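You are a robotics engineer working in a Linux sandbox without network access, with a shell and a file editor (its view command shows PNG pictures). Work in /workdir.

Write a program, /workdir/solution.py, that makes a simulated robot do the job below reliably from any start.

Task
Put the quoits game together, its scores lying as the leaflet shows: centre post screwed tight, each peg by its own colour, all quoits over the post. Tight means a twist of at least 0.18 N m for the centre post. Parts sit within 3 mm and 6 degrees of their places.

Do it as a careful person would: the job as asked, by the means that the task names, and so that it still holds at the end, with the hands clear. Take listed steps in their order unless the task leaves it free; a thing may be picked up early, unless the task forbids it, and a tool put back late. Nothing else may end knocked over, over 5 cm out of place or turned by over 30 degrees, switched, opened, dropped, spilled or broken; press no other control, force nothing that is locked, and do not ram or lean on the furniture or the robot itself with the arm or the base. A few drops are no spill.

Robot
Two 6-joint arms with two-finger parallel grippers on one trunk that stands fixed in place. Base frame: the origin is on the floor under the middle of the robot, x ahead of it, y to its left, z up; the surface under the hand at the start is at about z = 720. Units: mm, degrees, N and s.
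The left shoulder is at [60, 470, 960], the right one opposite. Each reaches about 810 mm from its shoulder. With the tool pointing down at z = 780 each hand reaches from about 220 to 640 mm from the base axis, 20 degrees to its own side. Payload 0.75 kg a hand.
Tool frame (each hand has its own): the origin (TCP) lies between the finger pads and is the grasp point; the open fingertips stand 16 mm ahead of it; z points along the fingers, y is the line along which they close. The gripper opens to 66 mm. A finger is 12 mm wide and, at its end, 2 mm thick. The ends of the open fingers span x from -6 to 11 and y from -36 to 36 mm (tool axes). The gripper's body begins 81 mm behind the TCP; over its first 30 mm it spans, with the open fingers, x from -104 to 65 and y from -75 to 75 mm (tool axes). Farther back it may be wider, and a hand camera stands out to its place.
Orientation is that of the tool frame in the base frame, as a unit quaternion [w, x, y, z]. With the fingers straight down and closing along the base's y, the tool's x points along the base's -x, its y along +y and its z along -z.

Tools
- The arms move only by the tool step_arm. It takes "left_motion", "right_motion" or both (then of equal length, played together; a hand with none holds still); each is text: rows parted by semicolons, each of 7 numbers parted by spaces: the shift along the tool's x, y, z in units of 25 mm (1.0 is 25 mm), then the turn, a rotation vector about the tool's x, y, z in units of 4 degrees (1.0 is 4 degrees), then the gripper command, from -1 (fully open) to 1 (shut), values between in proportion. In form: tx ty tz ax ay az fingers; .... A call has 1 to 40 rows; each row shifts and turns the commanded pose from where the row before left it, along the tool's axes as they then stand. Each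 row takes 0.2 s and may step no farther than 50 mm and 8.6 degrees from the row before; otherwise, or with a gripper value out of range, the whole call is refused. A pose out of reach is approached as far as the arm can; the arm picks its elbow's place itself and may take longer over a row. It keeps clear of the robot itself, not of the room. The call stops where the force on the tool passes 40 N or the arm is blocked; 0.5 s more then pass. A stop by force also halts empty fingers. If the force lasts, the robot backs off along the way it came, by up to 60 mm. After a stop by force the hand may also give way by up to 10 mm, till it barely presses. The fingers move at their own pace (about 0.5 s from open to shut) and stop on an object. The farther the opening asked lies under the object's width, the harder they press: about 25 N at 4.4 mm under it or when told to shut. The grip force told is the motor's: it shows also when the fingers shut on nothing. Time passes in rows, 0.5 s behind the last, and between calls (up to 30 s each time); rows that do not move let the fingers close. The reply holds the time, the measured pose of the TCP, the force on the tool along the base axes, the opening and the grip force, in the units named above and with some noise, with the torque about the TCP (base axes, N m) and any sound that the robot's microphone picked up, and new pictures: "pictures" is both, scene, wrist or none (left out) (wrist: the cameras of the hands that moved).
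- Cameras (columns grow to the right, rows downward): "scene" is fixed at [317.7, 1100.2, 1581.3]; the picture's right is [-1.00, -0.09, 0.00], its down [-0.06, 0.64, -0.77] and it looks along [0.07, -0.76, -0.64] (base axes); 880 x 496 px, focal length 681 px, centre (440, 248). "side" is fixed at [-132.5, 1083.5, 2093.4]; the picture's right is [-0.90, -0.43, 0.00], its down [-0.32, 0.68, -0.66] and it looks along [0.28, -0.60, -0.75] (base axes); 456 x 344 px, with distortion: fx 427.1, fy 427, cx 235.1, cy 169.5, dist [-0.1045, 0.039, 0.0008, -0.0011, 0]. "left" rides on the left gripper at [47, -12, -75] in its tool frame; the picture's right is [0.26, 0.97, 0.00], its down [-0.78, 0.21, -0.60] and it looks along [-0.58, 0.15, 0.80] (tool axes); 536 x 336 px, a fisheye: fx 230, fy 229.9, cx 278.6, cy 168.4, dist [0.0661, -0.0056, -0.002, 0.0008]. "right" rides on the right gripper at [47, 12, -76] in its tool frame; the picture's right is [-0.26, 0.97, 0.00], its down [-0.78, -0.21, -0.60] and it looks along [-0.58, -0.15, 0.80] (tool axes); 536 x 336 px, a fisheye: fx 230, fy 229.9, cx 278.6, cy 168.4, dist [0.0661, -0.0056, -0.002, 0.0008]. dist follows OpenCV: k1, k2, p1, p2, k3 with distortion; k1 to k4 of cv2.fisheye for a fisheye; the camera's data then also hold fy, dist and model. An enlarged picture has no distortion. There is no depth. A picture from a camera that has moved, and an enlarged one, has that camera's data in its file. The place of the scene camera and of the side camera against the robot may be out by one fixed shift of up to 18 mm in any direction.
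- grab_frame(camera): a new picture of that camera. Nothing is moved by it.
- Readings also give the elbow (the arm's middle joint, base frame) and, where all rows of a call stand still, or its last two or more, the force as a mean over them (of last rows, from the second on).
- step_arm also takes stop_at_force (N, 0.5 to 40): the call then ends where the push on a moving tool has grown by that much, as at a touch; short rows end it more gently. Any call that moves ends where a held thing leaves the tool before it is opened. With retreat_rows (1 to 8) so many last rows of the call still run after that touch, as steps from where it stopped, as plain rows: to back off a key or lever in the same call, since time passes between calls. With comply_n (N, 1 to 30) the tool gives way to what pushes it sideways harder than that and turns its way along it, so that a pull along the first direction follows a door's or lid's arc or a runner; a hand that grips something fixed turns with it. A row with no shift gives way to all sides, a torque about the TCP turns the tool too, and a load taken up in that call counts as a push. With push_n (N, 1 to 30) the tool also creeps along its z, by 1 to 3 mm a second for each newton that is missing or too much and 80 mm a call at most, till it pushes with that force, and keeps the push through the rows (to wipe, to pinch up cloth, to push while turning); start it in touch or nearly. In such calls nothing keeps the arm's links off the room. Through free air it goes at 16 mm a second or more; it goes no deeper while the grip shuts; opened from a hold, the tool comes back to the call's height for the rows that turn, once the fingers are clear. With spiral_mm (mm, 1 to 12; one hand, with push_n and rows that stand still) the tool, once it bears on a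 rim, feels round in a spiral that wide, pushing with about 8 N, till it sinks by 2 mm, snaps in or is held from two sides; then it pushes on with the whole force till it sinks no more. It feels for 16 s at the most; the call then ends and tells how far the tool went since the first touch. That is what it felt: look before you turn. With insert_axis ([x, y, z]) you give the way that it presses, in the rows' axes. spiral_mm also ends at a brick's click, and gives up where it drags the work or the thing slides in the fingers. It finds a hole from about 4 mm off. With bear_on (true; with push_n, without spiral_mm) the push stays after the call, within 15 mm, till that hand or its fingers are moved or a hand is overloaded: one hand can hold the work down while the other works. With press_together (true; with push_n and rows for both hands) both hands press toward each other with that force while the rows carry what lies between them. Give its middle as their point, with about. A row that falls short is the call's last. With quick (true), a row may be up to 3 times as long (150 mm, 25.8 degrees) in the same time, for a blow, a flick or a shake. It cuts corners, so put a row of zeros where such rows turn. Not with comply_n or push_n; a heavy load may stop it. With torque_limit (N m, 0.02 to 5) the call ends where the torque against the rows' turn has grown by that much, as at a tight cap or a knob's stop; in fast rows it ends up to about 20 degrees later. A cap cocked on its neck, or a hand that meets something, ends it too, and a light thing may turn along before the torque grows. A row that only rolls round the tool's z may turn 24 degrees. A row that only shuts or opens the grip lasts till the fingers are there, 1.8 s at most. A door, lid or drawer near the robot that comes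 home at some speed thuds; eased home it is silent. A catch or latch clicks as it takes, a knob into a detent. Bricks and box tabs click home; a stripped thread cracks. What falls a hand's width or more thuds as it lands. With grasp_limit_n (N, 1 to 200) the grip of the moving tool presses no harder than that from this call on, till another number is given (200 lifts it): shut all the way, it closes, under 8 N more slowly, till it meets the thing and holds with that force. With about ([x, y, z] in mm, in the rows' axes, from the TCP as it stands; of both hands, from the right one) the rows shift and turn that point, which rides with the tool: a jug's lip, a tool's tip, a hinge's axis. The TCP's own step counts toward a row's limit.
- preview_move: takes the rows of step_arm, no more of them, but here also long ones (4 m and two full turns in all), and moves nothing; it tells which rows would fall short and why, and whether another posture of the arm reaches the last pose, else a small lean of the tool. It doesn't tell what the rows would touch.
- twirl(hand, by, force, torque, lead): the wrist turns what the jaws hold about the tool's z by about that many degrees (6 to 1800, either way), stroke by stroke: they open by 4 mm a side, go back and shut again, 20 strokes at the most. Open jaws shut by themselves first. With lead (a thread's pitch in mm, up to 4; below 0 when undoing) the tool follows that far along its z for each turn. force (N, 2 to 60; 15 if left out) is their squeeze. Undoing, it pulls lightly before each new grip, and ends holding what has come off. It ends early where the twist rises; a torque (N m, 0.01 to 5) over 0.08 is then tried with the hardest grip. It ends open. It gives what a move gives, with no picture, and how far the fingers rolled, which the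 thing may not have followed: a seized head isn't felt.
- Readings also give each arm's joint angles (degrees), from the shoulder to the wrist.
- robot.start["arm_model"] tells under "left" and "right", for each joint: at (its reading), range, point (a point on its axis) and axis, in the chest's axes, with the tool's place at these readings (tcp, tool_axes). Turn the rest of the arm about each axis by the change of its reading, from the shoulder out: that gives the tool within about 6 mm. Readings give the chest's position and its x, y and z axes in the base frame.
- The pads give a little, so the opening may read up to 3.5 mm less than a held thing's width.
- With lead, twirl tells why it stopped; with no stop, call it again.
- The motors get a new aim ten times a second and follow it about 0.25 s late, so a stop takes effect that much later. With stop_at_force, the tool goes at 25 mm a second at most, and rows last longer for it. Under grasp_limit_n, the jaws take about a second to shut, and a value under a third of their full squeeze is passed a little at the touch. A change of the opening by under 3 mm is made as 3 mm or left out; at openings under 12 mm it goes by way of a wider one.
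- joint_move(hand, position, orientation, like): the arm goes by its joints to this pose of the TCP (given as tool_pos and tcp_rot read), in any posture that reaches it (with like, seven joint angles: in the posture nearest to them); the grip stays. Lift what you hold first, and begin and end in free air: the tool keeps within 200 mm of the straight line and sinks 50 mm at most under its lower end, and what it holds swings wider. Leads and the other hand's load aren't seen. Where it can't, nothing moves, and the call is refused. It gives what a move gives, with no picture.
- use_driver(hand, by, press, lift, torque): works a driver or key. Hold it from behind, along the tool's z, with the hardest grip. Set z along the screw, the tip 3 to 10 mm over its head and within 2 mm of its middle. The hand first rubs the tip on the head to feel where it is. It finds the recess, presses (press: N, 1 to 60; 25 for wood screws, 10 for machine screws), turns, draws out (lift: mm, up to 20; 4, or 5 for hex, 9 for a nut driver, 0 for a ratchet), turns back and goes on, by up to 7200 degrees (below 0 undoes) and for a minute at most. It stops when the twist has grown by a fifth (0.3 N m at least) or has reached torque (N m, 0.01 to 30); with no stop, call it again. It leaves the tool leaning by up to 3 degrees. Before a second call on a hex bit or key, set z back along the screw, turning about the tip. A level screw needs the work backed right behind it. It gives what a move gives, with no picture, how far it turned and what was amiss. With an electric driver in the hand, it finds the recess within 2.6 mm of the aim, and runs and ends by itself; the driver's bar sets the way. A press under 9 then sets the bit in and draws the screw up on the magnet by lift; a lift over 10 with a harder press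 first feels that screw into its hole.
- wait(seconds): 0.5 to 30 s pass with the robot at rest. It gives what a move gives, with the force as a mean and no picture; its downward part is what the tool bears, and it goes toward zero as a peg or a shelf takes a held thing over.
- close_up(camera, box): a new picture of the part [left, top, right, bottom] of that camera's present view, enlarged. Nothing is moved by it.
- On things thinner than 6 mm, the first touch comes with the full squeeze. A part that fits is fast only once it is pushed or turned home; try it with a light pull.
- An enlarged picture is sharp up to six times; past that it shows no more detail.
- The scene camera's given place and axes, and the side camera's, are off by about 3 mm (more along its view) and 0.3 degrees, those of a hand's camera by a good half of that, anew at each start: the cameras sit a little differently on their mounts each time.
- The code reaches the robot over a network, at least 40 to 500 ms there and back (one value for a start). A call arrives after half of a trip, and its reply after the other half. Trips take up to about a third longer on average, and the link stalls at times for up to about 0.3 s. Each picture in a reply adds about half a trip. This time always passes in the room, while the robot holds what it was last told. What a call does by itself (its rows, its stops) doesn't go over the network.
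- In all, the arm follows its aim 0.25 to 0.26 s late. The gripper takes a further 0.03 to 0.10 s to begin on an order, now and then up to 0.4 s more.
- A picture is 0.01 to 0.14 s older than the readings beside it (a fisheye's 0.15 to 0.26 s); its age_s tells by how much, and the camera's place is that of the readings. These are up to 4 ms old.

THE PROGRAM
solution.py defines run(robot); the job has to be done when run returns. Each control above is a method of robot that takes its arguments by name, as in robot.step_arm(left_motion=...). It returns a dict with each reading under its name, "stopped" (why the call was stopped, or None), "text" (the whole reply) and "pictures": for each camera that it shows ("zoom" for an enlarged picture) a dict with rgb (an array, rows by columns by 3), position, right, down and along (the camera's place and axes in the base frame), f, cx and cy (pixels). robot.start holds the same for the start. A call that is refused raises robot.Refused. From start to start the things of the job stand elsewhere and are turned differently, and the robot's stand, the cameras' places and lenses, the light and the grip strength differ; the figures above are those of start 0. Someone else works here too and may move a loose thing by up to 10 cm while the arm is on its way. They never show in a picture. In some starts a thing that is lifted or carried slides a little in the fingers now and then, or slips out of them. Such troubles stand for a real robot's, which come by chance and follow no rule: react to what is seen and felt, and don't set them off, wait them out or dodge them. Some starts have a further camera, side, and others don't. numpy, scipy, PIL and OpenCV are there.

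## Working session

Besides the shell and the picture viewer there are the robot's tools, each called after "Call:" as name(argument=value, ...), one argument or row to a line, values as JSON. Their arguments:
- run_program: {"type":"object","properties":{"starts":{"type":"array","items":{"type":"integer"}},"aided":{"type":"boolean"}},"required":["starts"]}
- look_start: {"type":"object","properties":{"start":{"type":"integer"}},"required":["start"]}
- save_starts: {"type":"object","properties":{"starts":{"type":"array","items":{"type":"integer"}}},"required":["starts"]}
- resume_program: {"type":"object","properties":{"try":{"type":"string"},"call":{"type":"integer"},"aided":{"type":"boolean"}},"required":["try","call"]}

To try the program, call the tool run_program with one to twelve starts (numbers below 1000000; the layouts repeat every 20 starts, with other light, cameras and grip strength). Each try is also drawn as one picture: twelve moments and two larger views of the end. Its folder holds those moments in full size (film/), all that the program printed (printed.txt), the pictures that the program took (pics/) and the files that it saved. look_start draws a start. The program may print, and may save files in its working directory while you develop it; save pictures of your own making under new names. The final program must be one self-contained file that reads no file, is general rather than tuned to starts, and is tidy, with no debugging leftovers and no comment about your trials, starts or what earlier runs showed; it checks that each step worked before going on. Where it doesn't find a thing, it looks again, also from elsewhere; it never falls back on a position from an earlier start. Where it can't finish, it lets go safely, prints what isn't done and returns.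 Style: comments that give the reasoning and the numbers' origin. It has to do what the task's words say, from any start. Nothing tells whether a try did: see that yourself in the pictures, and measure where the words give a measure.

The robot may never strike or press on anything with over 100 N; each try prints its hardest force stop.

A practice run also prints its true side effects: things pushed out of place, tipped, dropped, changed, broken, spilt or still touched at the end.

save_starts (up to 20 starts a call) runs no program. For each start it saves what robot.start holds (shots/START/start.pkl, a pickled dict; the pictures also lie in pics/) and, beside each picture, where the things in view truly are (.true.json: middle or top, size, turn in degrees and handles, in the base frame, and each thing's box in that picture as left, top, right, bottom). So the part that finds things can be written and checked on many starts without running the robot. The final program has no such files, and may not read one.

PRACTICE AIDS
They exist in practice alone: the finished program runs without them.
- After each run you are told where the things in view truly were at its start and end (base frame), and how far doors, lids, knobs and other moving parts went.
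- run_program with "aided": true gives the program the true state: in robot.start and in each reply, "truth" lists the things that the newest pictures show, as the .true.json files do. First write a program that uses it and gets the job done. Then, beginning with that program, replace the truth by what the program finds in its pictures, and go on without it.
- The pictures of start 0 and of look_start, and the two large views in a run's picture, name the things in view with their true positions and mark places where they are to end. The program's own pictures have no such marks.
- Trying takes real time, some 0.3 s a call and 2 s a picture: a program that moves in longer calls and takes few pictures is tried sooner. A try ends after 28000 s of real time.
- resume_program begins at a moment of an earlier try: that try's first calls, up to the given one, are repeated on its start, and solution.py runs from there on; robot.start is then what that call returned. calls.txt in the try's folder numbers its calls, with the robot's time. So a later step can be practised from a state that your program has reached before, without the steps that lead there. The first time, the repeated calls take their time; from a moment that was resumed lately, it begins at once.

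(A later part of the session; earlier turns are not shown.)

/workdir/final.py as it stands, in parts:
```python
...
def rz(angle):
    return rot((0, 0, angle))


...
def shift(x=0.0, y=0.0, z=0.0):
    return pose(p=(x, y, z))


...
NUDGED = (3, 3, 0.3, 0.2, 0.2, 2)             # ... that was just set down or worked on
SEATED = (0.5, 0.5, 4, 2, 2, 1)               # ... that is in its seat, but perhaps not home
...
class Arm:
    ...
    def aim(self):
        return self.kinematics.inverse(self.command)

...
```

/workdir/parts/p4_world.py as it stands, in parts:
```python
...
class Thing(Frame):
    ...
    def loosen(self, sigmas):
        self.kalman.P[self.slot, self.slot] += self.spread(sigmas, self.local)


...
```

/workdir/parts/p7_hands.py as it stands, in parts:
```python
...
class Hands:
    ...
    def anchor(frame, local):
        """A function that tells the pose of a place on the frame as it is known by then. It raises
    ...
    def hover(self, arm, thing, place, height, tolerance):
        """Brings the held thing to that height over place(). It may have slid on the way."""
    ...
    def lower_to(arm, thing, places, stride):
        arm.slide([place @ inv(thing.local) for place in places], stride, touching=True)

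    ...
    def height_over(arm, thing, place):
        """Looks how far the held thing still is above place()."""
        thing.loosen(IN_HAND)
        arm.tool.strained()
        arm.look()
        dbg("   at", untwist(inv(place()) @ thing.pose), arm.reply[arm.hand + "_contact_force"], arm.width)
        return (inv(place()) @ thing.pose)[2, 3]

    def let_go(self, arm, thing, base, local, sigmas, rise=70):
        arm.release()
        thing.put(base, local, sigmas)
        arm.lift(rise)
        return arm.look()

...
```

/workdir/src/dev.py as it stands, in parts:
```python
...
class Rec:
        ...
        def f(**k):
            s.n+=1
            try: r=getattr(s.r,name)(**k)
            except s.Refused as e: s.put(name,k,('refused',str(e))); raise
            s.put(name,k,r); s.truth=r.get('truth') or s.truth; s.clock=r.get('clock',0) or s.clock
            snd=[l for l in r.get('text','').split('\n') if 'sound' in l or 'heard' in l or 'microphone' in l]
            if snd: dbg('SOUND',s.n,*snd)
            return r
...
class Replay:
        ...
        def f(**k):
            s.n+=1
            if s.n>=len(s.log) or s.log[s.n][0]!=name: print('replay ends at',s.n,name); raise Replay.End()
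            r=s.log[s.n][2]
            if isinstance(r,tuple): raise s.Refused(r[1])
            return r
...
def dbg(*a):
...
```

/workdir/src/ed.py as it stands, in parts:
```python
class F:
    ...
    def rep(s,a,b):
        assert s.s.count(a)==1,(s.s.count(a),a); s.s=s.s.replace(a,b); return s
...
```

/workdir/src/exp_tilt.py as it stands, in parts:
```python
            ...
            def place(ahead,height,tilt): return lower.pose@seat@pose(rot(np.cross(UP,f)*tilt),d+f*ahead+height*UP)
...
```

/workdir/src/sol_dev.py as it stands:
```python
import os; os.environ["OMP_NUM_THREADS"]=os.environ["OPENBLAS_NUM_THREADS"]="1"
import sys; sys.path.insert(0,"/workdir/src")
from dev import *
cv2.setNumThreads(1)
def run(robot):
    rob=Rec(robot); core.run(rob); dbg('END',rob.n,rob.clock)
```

```bash
cd /workdir && cat parts/p7_hands.py
```

```text
# ---------------------------------------------------------------------------------------------
# Handling the parts.
# ---------------------------------------------------------------------------------------------

class Hands:
    """Looking for things, taking them and setting them down, with either arm."""

    # Where a hand hovers to look the table over: x, y (toward its own side), yaw and lean. The
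    # first four cover the arm's half of it; the rest see behind things and out to the edges.
    STATIONS = [(330, 100, 0, -12), (370, 120, -20, 22), (370, 330, 0, 22), (330, 340, 20, -12),
                (330, 560, 50, 5), (450, 480, 10, 25), (470, 300, -80, 5), (400, 60, -70, 15), (300, 200, 90, 0)]
    SPREAD = 56.0  # opened to this, the fingers press a quoit from within with their full force

    def __init__(self, robot):
        self.robot, self.world = robot, World()
        self.arms = [Arm(robot, self.world, hand) for hand in ("left", "right")]
        self.planner = Planner(self.world, self.arms)
        self.racked = {}  # where each peg stood in the rack

    def park(self, arm):
        if not arm.parked:
            arm.travel(pose(looking_down(0), (300, np.sign(arm.kinematics.shoulder[1]) * 540, 1000)))
            arm.parked = True

    def free(self, arm):
        """Gets the other arm out of this arm's way."""
        for other in self.arms:
            if other is not arm:
                self.park(other)

    # Finding

    def sweep(self, arm, stations, wanted=None):
        """Pictures from above, till the wanted thing is found; each with its camera's pose."""
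        side, views = np.sign(arm.kinematics.shoulder[1]), []
        for x, y, yaw, lean in stations:
            if wanted and not wanted.missing:
                break
            with contextlib.suppress(Setback):  # the leaflet may stand in the way of a station
                arm.travel(pose(looking_down(side * yaw, lean), (x, side * y, 1000)), FULL_OPENING)
                views.append((arm.look().picture, arm.camera.pose))
        self.park(arm)
        return views

    def survey(self):
        world, views = self.world, []
        for arm in self.arms:
            arm.find_fingers(self.robot.start["pictures"][arm.hand])
            arm.look(self.robot.start["pictures"][arm.hand])
        for arm in self.arms[::-1]:
            views += self.sweep(arm, self.STATIONS[:4])
        world.fit_leaflet(views)
        dbg("leaflet", world.leaflet.pose[:3, 3], heading(world.leaflet.pose[:, 0]))
        for thing in world.kit:
            if not self.seek(thing) and thing not in world.quoits:
                raise Setback("the %s is nowhere to be seen" % thing.name)
        world.fit_rack()
        self.racked = {peg: inv(world.rack.pose) @ peg.pose for peg in world.pegs}
        self.planner.map_table(views)

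    def look_at(self, point, away, turn=0.0, slant=0.0):
        """Points a hand camera at a point from that far away, if it can at that slant; turn asks for
        another side. A hand with a load does the looking itself, so that the load stays low."""
        options = []
        arms = [arm for arm in self.arms if arm.held] or self.arms
        for arm, yaw, lean in itertools.product(arms, range(0, 360, 30), (0, 15, -15, 30, 45)):
            R = looking_down(yaw, lean)
            T = pose(R, point - away * R[:, 2])
            strain = self.planner.strain(arm, T, FULL_OPENING, arm.held, 0)
            if strain is not None:
                side = wrap(yaw - turn - heading(point - arm.kinematics.shoulder))
                options.append((strain + lean_cost(lean - slant) + (side / 45) ** 2 + arm.parked, arm, T))
        for _, arm, T in sorted(options, key=lambda option: option[0])[:1]:
            self.free(arm)
            arm.travel(T, None if arm.held else FULL_OPENING)
            return arm.look()
        return None

    def seek(self, thing):
        """Looks for a missing thing: where it was, from three sides, and then all over the table."""
        for turn in (0, 90, -90):
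            if thing.known and thing.missing:
                dbg("SEEK", thing.name, turn)
                self.look_at(apply(thing.pose, thing.shape.middle), 240, turn)
        for arm in sorted(self.arms, key=lambda arm: arm.away(thing)):
            if thing.missing and not any(other.held for other in self.arms):
                dbg("SWEEP for", thing.name, arm.hand)
                self.free(arm)
                self.sweep(arm, self.STATIONS, thing)
        return not thing.missing

    @staticmethod
    def anchor(frame, local):
        """A function that tells the pose of a place on the frame as it is known by then. It raises
        a Setback where the frame is gone, or has moved so far that the plan may not hold."""
        planned = frame.pose @ local

        def now():
            T = frame.pose @ local
            if frame.misses or distance(T, planned) > 15 or np.linalg.norm(untwist(inv(T) @ planned)[3:]) > 10:
                raise Setback("the %s is not where it was" % frame.name)
            return T
        return now

    # Taking and setting down

    def close_on(self, arm, thing, grip):
        arm.grip, from_within = grip, thing in self.world.quoits
        # Flung open, the tapered fingers would wedge a quoit hard against the table. So they go
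        # by the gripper's least step, 3 mm, till they lag by the 4.4 mm of their full force.
        while from_within and arm.opening < min(arm.width + 4.4, self.SPREAD):
            arm.set_fingers(arm.opening + 3)
        arm.set_fingers(self.SPREAD if from_within else 0)
        dbg("closed", arm.width, arm.reply[arm.hand + "_grip_force"], arm.reply["stopped"])
        if not arm.holds(thing):
            raise Setback("the fingers missed the %s" % thing.name)

    def line_up(self, arm, goal, opening, height, tolerance):
        """Looks at goal() from above, and brings the empty fingers to that height over it."""
        self.free(arm)
        arm.travel(shift(z=height + 65) @ goal(), FULL_OPENING)
        arm.look()
        arm.opening = opening
        arm.settle(lambda: shift(z=height) @ goal(), PAD, tolerance)

    def reach_for(self, arm, goal, opening, height):
        self.line_up(arm, goal, opening, height, 1.3)
        arm.slide([goal()], 6, touching=True)

    def take(self, thing, move):
        arm, grip, goal = move.arm, move.grip, self.anchor(thing, move.grip.tool)
        dbg("TAKE", thing.name, arm.hand, grip.cost, untwist(grip.tool), arm.joints(goal()))
        self.reach_for(arm, goal, grip.opening, 32)
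        arm.look()
        arm.error(goal(), PAD)  # dev
        # The closing fingers centre the thing; along x and z it stays where it is.
        off = untwist(inv(arm.pose) @ goal()) * (1, 0, 1, 0, 1, 0)
        self.close_on(arm, thing, grip)
        thing.put(arm.tool, twist(off) @ inv(grip.tool), IN_HAND)
        thing.fallen = False
        before = thing.local  # dev
        arm.lift(45, 8)
        thing.loosen(IN_HAND)
        arm.look()
        dbg("in hand", untwist(thing.local @ inv(before)), arm.width)

    def hover(self, arm, thing, place, height, tolerance):
        """Brings the held thing to that height over place(). It may have slid on the way."""
        def goal():
            return shift(z=height) @ place() @ inv(thing.local)

        held = thing.local
        arm.travel(shift(z=55) @ goal())
        thing.loosen(IN_HAND)
        arm.look()
        slid = untwist(thing.local @ inv(held))
        if max(np.linalg.norm(slid[:3]), np.linalg.norm(slid[3:])) < 8:  # else the plan may not hold
            arm.settle(goal, thing.local[:3, 3], tolerance)
            if not thing.misses:
                return
        raise Setback("the %s has shifted in the fingers" % thing.name)

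    @staticmethod
    def lower_to(arm, thing, places, stride):
        arm.slide([place @ inv(thing.local) for place in places], stride, touching=True)

    @staticmethod
    def height_over(arm, thing, place):
        """Looks how far the held thing still is above place()."""
        thing.loosen(IN_HAND)
        arm.tool.strained()
        arm.look()
        dbg("   at", untwist(inv(place()) @ thing.pose), arm.reply[arm.hand + "_contact_force"], arm.width)
        return (inv(place()) @ thing.pose)[2, 3]

    def let_go(self, arm, thing, base, local, sigmas, rise=70):
        arm.release()
        thing.put(base, local, sigmas)
        arm.lift(rise)
        return arm.look()

    def set_down(self, arm, thing, spot):
        table = self.world.table
        dbg("SET DOWN", thing.name, spot[:3, 3])
        self.hover(arm, thing, self.anchor(table, spot), 18, 1.5)
        self.lower_to(arm, thing, [shift(z=-2) @ table.pose @ spot], 4)
        self.let_go(arm, thing, table, spot, NUDGED)

    def draw_in(self, quoit):
        """Rakes a quoit nearer that lies too far out for a sure hold: the leaning fingertips need
        only get just inside it. They aren't spread, as their corners would dig into the rope."""
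        arm = min(self.arms, key=lambda arm: arm.away(quoit))
        out, floor = unit((quoit.pose[:3, 3] - arm.kinematics.shoulder) * (1, 1, 0)), self.world.table.pose[2, 3]

        def tips(offset, lean, depth=0):
            return low_grip(quoit.pose[:3, 3] + offset, looking_down(heading(out), lean), floor - depth, 16)

        hooks = [(-short * out, lean) for short, lean in itertools.product((6, 12, 18), (22, 30, 36, 42))
                 if arm.reaches(tips(-short * out, lean), 16, 5.0)]
        if not hooks:
            raise Setback("the %s is out of reach" % quoit.name)
        (offset, lean), rope = hooks[0], apply(quoit.pose, quoit.shape.cloud)
        dbg("DRAW IN", offset, lean)
        way = max((rz(angle) @ out * -90 for angle in (0, 30, -30)),
                  key=lambda way: self.world.clearance(np.vstack([rope + way / 2, rope + way]), [quoit]))
        self.reach_for(arm, self.anchor(quoit, inv(quoit.pose) @ tips(offset, lean)), 16, 28)
        # As the arm folds it sags 10 mm less, and the wrist would straighten if the lean stayed.
        arm.slide([tips(offset + way, lean - 15, 10)], 6, touching=True)
        dbg("raked", arm.pose[:3, 3], arm.reply[arm.hand + "_contact_force"])
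        quoit.put(self.world.table, shift(*0.8 * way) @ quoit.local, (10, 10, *NUDGED[2:]))
        arm.lift(70)
        arm.look()

    def bring(self, thing, base, seats, purpose, near=()):
        """Takes the thing in a grip that gets it to one of the seats on base, by way of the table
        if need be. Returns the arm that holds it, and that seat."""
        self.empty_hands(keep=thing)
        for _ in range(4):
            held = isinstance(thing.parent, Tool)
            if not held and not self.seek(thing):
                raise Setback("the %s is nowhere to be seen" % thing.name)
            if not held and (purpose == "stand" or thing.fallen):
                view = self.look_at(apply(thing.pose, thing.shape.middle), 110, 90)
                if thing.misses:
                    continue
                if view and thing.seen is view and purpose == "stand":
                    self.world.tell_ends(thing, view)
            places = [base.pose @ seat for seat in seats]
            move = self.planner.relayed(thing, places, purpose, near) if places else None
            if move is None and thing in self.world.quoits and not held:
                self.draw_in(thing)
                continue
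            if move is None:
                raise Setback("no arm can move the %s" % thing.name)
            if not held:
                self.take(thing, move)
            for place, seat in zip(places, seats):
                if place is move.place:
                    return move.arm, seat
            self.set_down(move.arm, thing, inv(self.world.table.pose) @ move.place)
        raise Setback("the %s doesn't get within reach" % thing.name)

    def carry(self, thing, places, purpose="carry"):
        """Moves the thing to one of these places on the table."""
        table = self.world.table
        arm, spot = self.bring(thing, table, [inv(table.pose) @ place for place in places], purpose)
        self.set_down(arm, thing, spot)

    def put_aside(self, thing):
        self.carry(thing, sum(itertools.islice(self.planner.spots(thing, thing.resting(), thing.pose[:3, 3]), 10), []))

    def insert_peg(self, peg, base, seat):
        """Puts the peg into the hole at the pose seat on base, and lets go only once it is in: let
        go on the rim, it would topple and roll off. What the camera misjudges changes with the side
        that it looks from, so after two misses the hand takes another."""
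        seats = turned(seat)
        for _ in range(3):
            arm, chosen = self.bring(peg, base, seats, "fit" if peg.upright() else "stand")
            if any(self.feel_in(arm, peg, base, chosen, tilt) for tilt in (12, -12)):
                return self.leave_peg(arm, peg, base, seat)
            seats = [T for T in seats if angle_between(T[:3, 0], chosen[:3, 0]) > 50]
        raise Setback("the %s doesn't go into its hole" % peg.name)

    def leave_peg(self, arm, peg, base, seat):
        """Lets go of a peg in its hole, where it stays as high and as askew as it is."""
        off = inv(base.pose @ seat) @ peg.pose
        self.let_go(arm, peg, base, seat @ pose(turn_onto(UP, off[:3, 2]), off[2, 3] * UP), SEATED)

    def feel_in(self, arm, peg, base, seat, tilt):
        """One try at a hole; True if the peg went in, else it is lifted off again.

        The tenon has 0.4 mm of play a side, less than the arm can hold to. So the peg is tilted till
        its edge dips into the hole, drawn across to the far rim and raised: that finds the hole from
        2 mm off. It tilts along the fingers' closing line, as it swings the other way."""
        side = inv(peg.local)[:3, 1]

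        def askew(angle, ahead, height):
            return seat @ pose(rot(np.cross(UP, side) * angle), side * ahead + height * UP)

        tilt = next((angle for angle in (tilt, -tilt)
                     if arm.reaches(base.pose @ askew(angle, 0, 25) @ inv(peg.local), arm.width, 5.0)), 0)
        dbg("PLANT", tilt)
        self.hover(arm, peg, self.anchor(base, askew(tilt, -tilt / 4, 0)), 25, 0.8)
        held = peg.local  # it may swing as it goes in; the hand must not follow that
        steps = (tilt, -tilt / 4, 15), (tilt, tilt / 4, 13), (tilt / 2, tilt / 6, 12), (0, tilt / 12, 11)
        self.lower_to(arm, peg, [base.pose @ askew(*step) for step in steps], 1.5)
        # A peg sticks from 4 mm deep on, and lifting it then would lift the cross: so in doubt it
        # is pressed harder before it is taken to be on the rim.
        for forces, limit in (((4, 7), TENON_LENGTH), ((10, 13, 16, 16, 10), TENON_LENGTH - 1.5)):
            arm.push_down(forces, PAD, base.pose @ seat @ inv(held))
            base.loosen(NUDGED)
            if self.height_over(arm, peg, lambda: base.pose @ seat) > limit:
                arm.lift(25, 4)
                return False
        return True

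    def empty_hands(self, keep=None):
        for arm in self.arms:
            if arm.held in self.world.pegs and arm.held is not keep:
                self.insert_peg(arm.held, self.world.rack, self.racked[arm.held])
            elif arm.held and arm.held is not keep:
                self.put_aside(arm.held)

    def lay_down(self, arm):
        """The last resort: lowers what is held onto whatever is below it, and lets go there."""
        world, thing = self.world, arm.held
        points = apply(arm.pose, arm.cloud(arm.width, (thing, thing.local)))
        drops = np.arange(0, max(points[:, 2].min() - world.table.pose[2, 3], 1), 2)
        drop = next((d for d in drops if world.clearance(points - d * UP, [thing]) < 2), drops[-1])
        with contextlib.suppress(Setback):
            arm.slide([shift(z=-drop) @ arm.pose], 6, touching=True)
        arm.release()
        world.lose(thing)
        arm.lift(70)

    def recover(self):
        """After a setback: what is still in the fingers, and where has the rest gone?"""
        world = self.world
        for arm in self.arms:
            if arm.held:
                arm.set_fingers(arm.opening)  # a stop also halts the fingers
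                if not arm.holds(arm.held):
                    dbg("LOST", arm.held.name, arm.width)
                    world.lose(arm.held)
            if arm.grip and not arm.held:
                arm.release()
        for thing in world.kit:
            if thing.parent is world.table and thing.misses and not self.seek(thing) and thing is not world.lower:
                thing.parent = None
```

```bash
cd /workdir && cat parts/p5_arm.py; cat parts/head.txt; cat src/build.py; cat src/stat.sh
```

```text
# ---------------------------------------------------------------------------------------------
# One arm: moving it to true poses, gripping, and looking with its camera.
# ---------------------------------------------------------------------------------------------

class Setback(Exception):
    """A step did not go as planned; look again and start it anew."""


class Arm:
    PLATFORM_X, PLATFORM_Z = 174.0, 824.0  # front edge and top of the plate that the arms stand on
    COLUMN = 125.0                         # the controller keeps this far from the arm's own base
    # Each joint is a spring with friction; both were read off its lag behind the command.
    STIFFNESS = np.array([0.75, 4.6, 4.0, 0.18, 0.65, 0.18])  # N m for each degree
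    FRICTION = np.array([0.3, 0.55, 0.35, 0.2, 0.1, 0.25])    # degrees by which it trails

    def __init__(self, robot, world, hand):
        start = robot.start
        self.robot, self.world, self.hand = robot, world, hand
        self.kinematics = Kinematics(start["arm_model"][hand], np.array(start["chest position"]))
        self.command = self.read_pose(start)
        self.sag = np.zeros(6)         # commanded less read joint angles, were there no friction
        self.opening = self.width = FULL_OPENING  # as ordered, and as read
        self.grip = None               # the hold that the fingers have, or were last told to take
        self.tint, self.parked = Picture.TABLE_TINT, False
        self.mount = inv(self.command) @ camera_pose(start["pictures"][hand])
        self.tool = Tool(world.kalman, self.kinematics, self.command)
        self.camera = Frame(world.kalman, self.tool, self.mount, (2.5, 2.5, 2.5, 0.2, 0.2, 0.2))
        self.fingers = Frame(world.kalman, self.tool, np.eye(4), np.zeros(6))

    def read_pose(self, reply):
        return pose(Rotation.from_quat(np.roll(reply[self.hand + "_tcp_rot"], -1)).as_matrix(),
                    reply[self.hand + "_tool_pos"])

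    @property
    def pose(self):
        return self.tool.pose

    @property
    def held(self):
        return next((thing for thing in self.world.kit if thing.parent is self.tool), None)

    def away(self, thing):
        return np.linalg.norm(thing.pose[:3, 3] - self.kinematics.shoulder)

    def holds(self, thing):
        return thing.shape.span[0] < self.width < thing.shape.span[1]

    # Looking

    def find_fingers(self, data):
        """The camera sits a few mm off its nominal mount; the fingertips in its picture tell how."""
        picture = Picture(data)
        picture.classify(self.tint)
        M, J = self.fingers.seen_from(self.camera)
        fit = picture.fit(gripper_shape(round(self.width)), M, J @ self.world.kalman.P @ J.T + 0.01 * np.eye(6),
                          lambda points, _: np.ones(len(points), bool), (9, 4, 2, 2))
        return fit.quality > 0.7 and self.world.absorb(self.fingers, self.camera, fit)

    def look(self, data=None):
        data = data or self.robot.grab_frame(camera=self.hand)["pictures"][self.hand]
        self.tool.moved(camera_pose(data) @ inv(self.mount))
        picture = Picture(data)
        picture.mask(inv(self.camera.local), gripper_shape(round(self.width)).solids[:4])
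        self.tint = picture.classify(self.tint)
        view = View(picture, self.camera, self.world.things)
        self.world.take_in(view)
        return view

    # Calls to the robot

    def note(self, reply):
        self.reply, self.width, self.parked = reply, reply[self.hand + "_width"], False
        self.tool.moved(self.read_pose(reply))
        return reply

    def play(self, path, **options):
        """Runs commanded joint angles as rows. Returns why the robot stopped early, or None."""
        grip = 1 - 2 * self.opening / FULL_OPENING
        for first in range(0, len(path), 40):
            poses = [self.command] + [self.kinematics.forward(q) for q in path[first:first + 40]]
            rows = [(*untwist(inv(A) @ B) / np.repeat([25, 4], 3), grip) for A, B in zip(poses, poses[1:])]
            motion = "; ".join(" ".join("%.6f" % v for v in row) for row in rows)
            try:
                reply = self.note(self.robot.step_arm(**{self.hand + "_motion": motion}, **options))
            except self.robot.Refused as why:
                raise Setback("a move was refused: %s" % why) from None
            # After a stop the controller starts anew from where the tool is.
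            self.command = self.read_pose(reply) if reply["stopped"] else poses[-1]
            if reply["stopped"]:
                return reply["stopped"]
        return None

    def run(self, path, touching=False):
        """A move that must go through. In free air, the joints that moved in its last rows show
        their sag, and the others bound it."""
        stopped = self.play(path)
        if stopped:
            raise Setback("the %s arm stopped: %s" % (self.hand, stopped))
        if self.held and not self.holds(self.held):
            raise Setback("the %s slipped out" % self.held.name)
        if not touching:
            went, lag = path[-1] - path[max(0, len(path) - 6)], self.aim - self.tool.q
            self.sag = np.where(abs(went) > 2 * self.FRICTION + 0.3, lag - np.sign(went) * self.FRICTION,
                                np.clip(self.sag, lag - self.FRICTION, lag + self.FRICTION))

    @property
    def aim(self):
        return self.kinematics.inverse(self.command)

    def set_fingers(self, opening):
        self.opening = opening
        self.play([self.aim] * 4)

    def release(self):
        self.set_fingers(self.grip.opening)
        self.grip = None

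    # Paths, as lists of true joint angles

    def joints(self, T):
        return self.kinematics.inverse(T, spare=4.0)

    @staticmethod
    def rows(A, B, stride):
        """Rows needed from A to B: stride mm each, and turns well within the 8.6 degrees allowed."""
        return max(distance(A, B) / stride, np.linalg.norm(rotvec(A[:3, :3].T @ B[:3, :3])) / 7)

    def line(self, A, B, stride):
        n, move = int(self.rows(A, B, stride)) + 1, untwist(inv(A) @ B)
        return [self.joints(A @ twist(move * k / n)) for k in range(1, n + 1)]

    def arc(self, a, b, stride):
        """Straight in joint space, which keeps off the joints' limits."""
        poses = [self.kinematics.forward(q) for q in np.linspace(a, b, 9)]
        n = int(8 * max(self.rows(A, B, stride) for A, B in zip(poses, poses[1:]))) + 1
        return list(np.linspace(a, b, n + 1)[1:])

    def commands(self, path, way=0.0):
        """What to command for true joint angles, with each joint going that way (-1 to 1)."""
        return [q - self.tool.error + self.sag + way * self.FRICTION for q in path]

    def cloud(self, opening, load=None):
        """Points on the gripper and on its load (a thing and its pose), in the tool frame."""
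        points = gripper_shape(round(opening)).cloud
        return np.vstack([points, apply(load[1], load[0].shape.cloud)]) if load else points

    def in_range(self, T, reserve=8.0):
        return 170 < np.linalg.norm(self.kinematics.wrist(T)) < self.kinematics.stretch - reserve

    def reaches(self, T, opening, reserve=8.0):
        """Can the arm take this pose, with some mm and degrees in reserve for corrections?"""
        k = self.kinematics
        if not self.in_range(T, reserve):
            return False
        q = k.inverse(T)
        read = q - self.tool.error
        spare = reserve * np.array([1, 0.3, 1, 1, 1, 1])  # a degree at the shoulder is 10 mm at the tool
        if (read < k.low + spare).any() or (read > k.high - spare).any() or read[4] < 15:  # a straight wrist is singular
            return False
        return self.off_body(q, self.cloud(opening)) > reserve / 2

    def off_body(self, q, points):
        """Clearance of points of the tool frame from the robot itself, both truly and by the
        readings, which the controller goes by."""
        points = np.vstack([apply(self.kinematics.forward(q - error), points) for error in (0, self.tool.error)])
        return min(np.maximum(points[:, 0] - self.PLATFORM_X, points[:, 2] - self.PLATFORM_Z).min(),
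                   np.linalg.norm((points - self.kinematics.shoulder)[:, :2], axis=1).min() - self.COLUMN)

    def room(self, path, points):
        """Least clearance along a path, from the things, the table and the robot itself. The last
        counts only where the path comes closer to the robot than its ends have to."""
        body, table = [self.off_body(q, points) for q in path], self.world.table.pose[2, 3]
        least = min(body) if min(body) < min(body[0], body[-1]) - 1 else 60.0
        for q in path:
            read = q - self.tool.error
            if (read < self.kinematics.low).any() or (read > self.kinematics.high).any():
                return -1.0
            there = apply(self.kinematics.forward(q), points)
            least = min(least, there[:, 2].min() - table, self.world.clearance(there, [self.held]))
        return least

    def travel(self, goal, opening=None):
        """Goes up, across and down to the goal, as low as leaves 25 mm of room on the way across."""
        held, start = self.held, self.pose
        points = self.cloud(max(self.width, opening or 0), held and (held, held.local))
        routes = []
        for height in (0, 840, 880, 920, 960, 1000, 1050):
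            A, B = (shift(z=max(0, height - T[2, 3])) @ T for T in (start, goal))
            rise, fall = self.line(start, A, 20), self.line(B, goal, 20)
            a, b = self.joints(A), self.joints(B)
            # The TCP goes straight, or else the arm folds in on the way to get round the leaflet.
            straight = [self.joints(pose(self.kinematics.forward(a + s * (b - a))[:3, :3], (A + s * (B - A))[:3, 3]))
                        for s in (1 / 3, 2 / 3)]
            for via in (straight, [], [(a + b) / 2 + (0, -25, 30, 0, 0, 0)]):
                corners = [a, *via, b]
                across = [q for one, other in zip(corners, corners[1:]) for q in self.arc(one, other, 32)]
                room = self.room([a] + across, points)
                routes.append((room, rise, across, fall))
                if room > 25:
                    break
            if room > 25:
                break
        room, rise, across, fall = max(routes, key=lambda route: route[0])
        if room < 5:
            raise Setback("no clear way for the %s arm" % self.hand)
        opening = self.opening if opening is None else opening
        if opening != self.opening:
            self.run(self.commands(rise))
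            self.opening, rise = opening, []
        # A repeated row at each corner lets the arm, which trails by a row, get there.
        self.run(self.commands(rise + rise[-1:] + across + across[-1:] + fall + fall[-1:]))

    def error(self, goal, point):
        """How far the tool is from the goal: mm at a point of the tool frame, and degrees."""
        T = self.pose
        return apply(goal, point) - apply(T, point), rotvec(goal[:3, :3] @ T[:3, :3].T)

    def settle(self, goal, point, tolerance):
        """Brings a point of the tool frame to within the tolerance of where goal() has it.

        The tool arrives by a slow descent, and every joint going the way it will go in the descent
        that follows, so that its friction is already taken up. The joints stick and slip by about
        0.1 degree, so the approach is repeated, with the mean sag so far, till one lands well."""
        def miss():
            offset, turn = self.error(goal(), point)
            return max(np.linalg.norm(offset * (1, 1, 0.3)), 2 * (np.linalg.norm(turn) - 0.3))

        sags = []
        for attempt in range(10):
            T = goal()
            if not self.reaches(T, self.opening, 1.0):
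                raise Setback("the target has got out of reach")
            above = shift(z=10) @ T
            ease = np.clip((self.joints(shift(z=-15) @ T) - self.joints(above)) / 0.4, -1, 1)
            way = np.where(ease > -0.02, 1.0, -1.0)
            first, back = self.commands([self.joints(above)], way)[0], way * (2 * self.FRICTION + 0.9)
            descent = self.commands(self.line(above, T, 2.6), ease)
            self.run(self.arc(self.aim, first - back, 16) + [first - back * (k / 5) ** 2 for k in range(5, -1, -1)]
                     + descent + descent[-1:])
            sags.append(self.aim - self.tool.q - ease * self.FRICTION)
            self.sag, allowed = np.mean(sags, axis=0), tolerance * (1 + attempt / 8)
            if attempt in (0, 9) or miss() < allowed:  # else the readings alone show it to be off
                self.look()
                if miss() < allowed:
                    break

    def slide(self, goals, stride=8.0, touching=False):
        """Short straight moves through the goals. A joint that hardly has to turn is left at ease."""
        commands = []
        for A, B in zip([self.pose] + goals, goals):
            path = self.line(A, B, stride)
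            commands += self.commands(path + path[-1:], np.clip((path[-1] - self.joints(A)) / 0.4, -1, 1))
        self.run(commands, touching)

    def lift(self, height, stride=10.0):
        self.slide([shift(z=height) @ self.pose], stride)

    def press(self, force, point, goal=None):
        """Leans straight down on a point of the tool frame: each joint is commanded as far beyond
        where it stands, or where the goal has it, as it gives under that force. Merely commanding
        a lower pose would bend the arm so that the tool shoves outward by 0.7 mm for each newton.
        No force takes the load off again."""
        q = self.tool.q + self.tool.error
        heights = np.array([apply(self.kinematics.forward(q + 0.01 * e), point)[2] for e in np.eye(6)])
        levers = (apply(self.pose, point)[2] - heights) / np.radians(0.01) / 1000
        aim = self.commands([q if goal is None else self.joints(goal)])[0] + force * levers / self.STIFFNESS
        self.run(list(np.linspace(self.aim, np.append(aim[:5], self.aim[5]), 5)[1:]), touching=True)
        self.tool.strained()

    def push_down(self, forces, point, goal):
        """Presses a point of the tool frame down toward where the goal has it, with these forces in
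        turn. The joints' friction lets it stray sideways, which cocks a peg; the aim makes up for that."""
        lead, offset = np.zeros(2), self.error(goal, point)[0]
        for force in forces:
            self.press(force, point, shift(*lead, max(-offset[2] - 3, -1)) @ goal)
            offset = self.error(goal, point)[0]
            dbg("     push", force, offset, self.reply[self.hand + "_contact_force"], self.width)
            dbg("PEGS", self)
            lead = np.clip(lead + 0.6 * offset[:2], -4, 4)
            if offset[2] > 6:  # it has slid off
                break
        self.press(0, point)

    def roll(self, angle, pace, **options):
        """Turns the last joint alone to that angle, pace degrees a row."""
        goal = np.append(self.aim[:5], angle)
        return self.play(list(np.linspace(self.aim, goal, int(abs(angle - self.aim[5]) / pace) + 2)[1:]) + [goal], **options)
"""Puts a quoits game together: cross, centre post, four pegs and three quoits.

Both hands first look the table over with their own cameras. Shapes of the parts are fitted to the
edges in every picture, and a Kalman filter keeps track of all parts and of the arms' own errors.
Then the upper bar is laid into the lower one, the post is stood up, set on the stud and screwed
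down, each peg is pressed into the hole by its colour, and the quoits are lowered over the post.

Each step looks before it grips and before it lets go. If a part has been moved, has slipped or
doesn't seat, the step is planned anew from what the cameras then show.
"""

import glob,re,sys,ast
out=open('/workdir/parts/head.txt').read()
parts=[]
for f in sorted(glob.glob('/workdir/parts/p*.py')):
    L=[l for l in open(f).read().split('\n') if not re.match(r'\s*dbg\(',l) and not l.rstrip().endswith('# dev')]
    parts.append('\n'.join(L).strip('\n'))
out+='\n\n\n'.join(parts)+'\n'
ast.parse(out); assert 'dbg' not in out
open('/workdir/final.py','w').write(out)
names=re.findall(r'[A-Za-z_]\w*',re.sub(r'#.*','',re.sub(r'"""(.|\n)*?"""','',out)))
import collections; c=collections.Counter(names); t=ast.parse(out); defs=set()
for n in ast.walk(t):
    if isinstance(n,(ast.FunctionDef,ast.ClassDef)): defs.add(n.name)
    if isinstance(n,ast.Name) and isinstance(n.ctx,ast.Store): defs.add(n.id)
    if isinstance(n,ast.Attribute) and isinstance(n.ctx,ast.Store): defs.add(n.attr)
print('lines',out.count('\n'),'longest',max(map(len,out.split('\n'))),'over120',sum(len(l)>120 for l in out.split('\n')),'used once:',[d for d in defs if c[d]==1])
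for fn in ast.walk(t):
    if isinstance(fn,ast.FunctionDef):
        st={n.id for n in ast.walk(fn) if isinstance(n,ast.Name) and isinstance(n.ctx,ast.Store)}|{a.arg for a in fn.args.args}
        ld={n.id for n in ast.walk(fn) if isinstance(n,ast.Name) and isinstance(n.ctx,ast.Load)}
        u=st-ld-{'_','self'}
        if u: print('unused in',fn.name,u)
for d in /workdir/runs/$(printf %03d $1)_start*; do f=$d/dbg.txt; echo "${d##*start}: join $(grep -c JOIN $f) mount $(grep -c MOUNT $f) strokes $(grep -c ^stroke $f) plant $(grep -c PLANT $f) ring $(grep -c RING $f) takes $(grep -c TAKE $f) errs $(grep -c '  err' $f) gates $(grep -c GATE $f) steps $(grep STEP $f | sed 's/.*call \([0-9]*\).*/\1/' | tr '\n' ' ') $(grep -h TWIST $f | tr '\n' ' ') $(grep END $f)"; done
```

```bash
cd /workdir && cp -r parts parts_bak5 && cat src/ed.py && cat > /tmp/e.py <<'EOF'
import sys; sys.path.insert(0,'/workdir/src')
from ed import F
with F('p8_job') as f:
    f.rep('''        place = aim = self.anchor(lower, seat)
        for _ in range(3):
            dbg("JOIN")
            # The stud enters the bar's hole 26 mm above the seat, the notches meet at 24 mm.
            self.hover(arm, upper, aim, 33, 0.5)
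            for height, target in ((18, aim), (-3, place)):
                self.lower_to(arm, upper, [shift(z=height) @ target()], 2.6)
                lower.loosen(NUDGED)
                if self.height_over(arm, upper, place) > max(height, 0) + 4:
                    break
            else:
                return self.let_go(arm, upper, lower, seat, SEATED)
''','''        place = aim = self.anchor(lower, seat)

        def sink(places, stride=2.6):
            self.lower_to(arm, upper, places, stride)
            lower.loosen(NUDGED)
            return self.height_over(arm, upper, place)

        for _ in range(3):
            dbg("JOIN")
            # The stud enters the bar's hole 26 mm above the seat, the notches meet at 24 mm.
            self.hover(arm, upper, aim, 33, 0.5)
            height = sink([shift(z=18) @ aim()])
            if height < 22:
                height = sink([shift(z=-3) @ place()])
            if 4 < height < 20:  # an edge has caught; rocking by more than the arm's give frees it
                dbg("WIGGLE")
                rocking = [place() @ shift(*3.5 * rz(angle)[:2, 0], height - 5) for angle in range(0, 1080, 135)]
                height = sink(rocking + [shift(z=z) @ place() for z in (height - 7, -3)], 1.5)
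            if height <= 4:
                return self.let_go(arm, upper, lower, seat, SEATED)
''')
EOF
python3 /tmp/e.py && cp src/sol_dev.py solution.py && python3 src/build.py
```

```text
class F:
    def __init__(s,p): s.p='/workdir/parts/'+p+'.py'; s.s=open(s.p).read()
    def rep(s,a,b):
        assert s.s.count(a)==1,(s.s.count(a),a); s.s=s.s.replace(a,b); return s
    def cut(s,a,b,new):
        assert s.s.count(a)==1,(s.s.count(a),a); i=s.s.index(a); j=s.s.index(b,i) if b else len(s.s); s.s=s.s[:i]+new+s.s[j:]; return s
    def __enter__(s): return s
    def __exit__(s,e,*a):
        if e is None: open(s.p,'w').write(s.s)
lines 2173 longest 129 over120 13 used once: []
```

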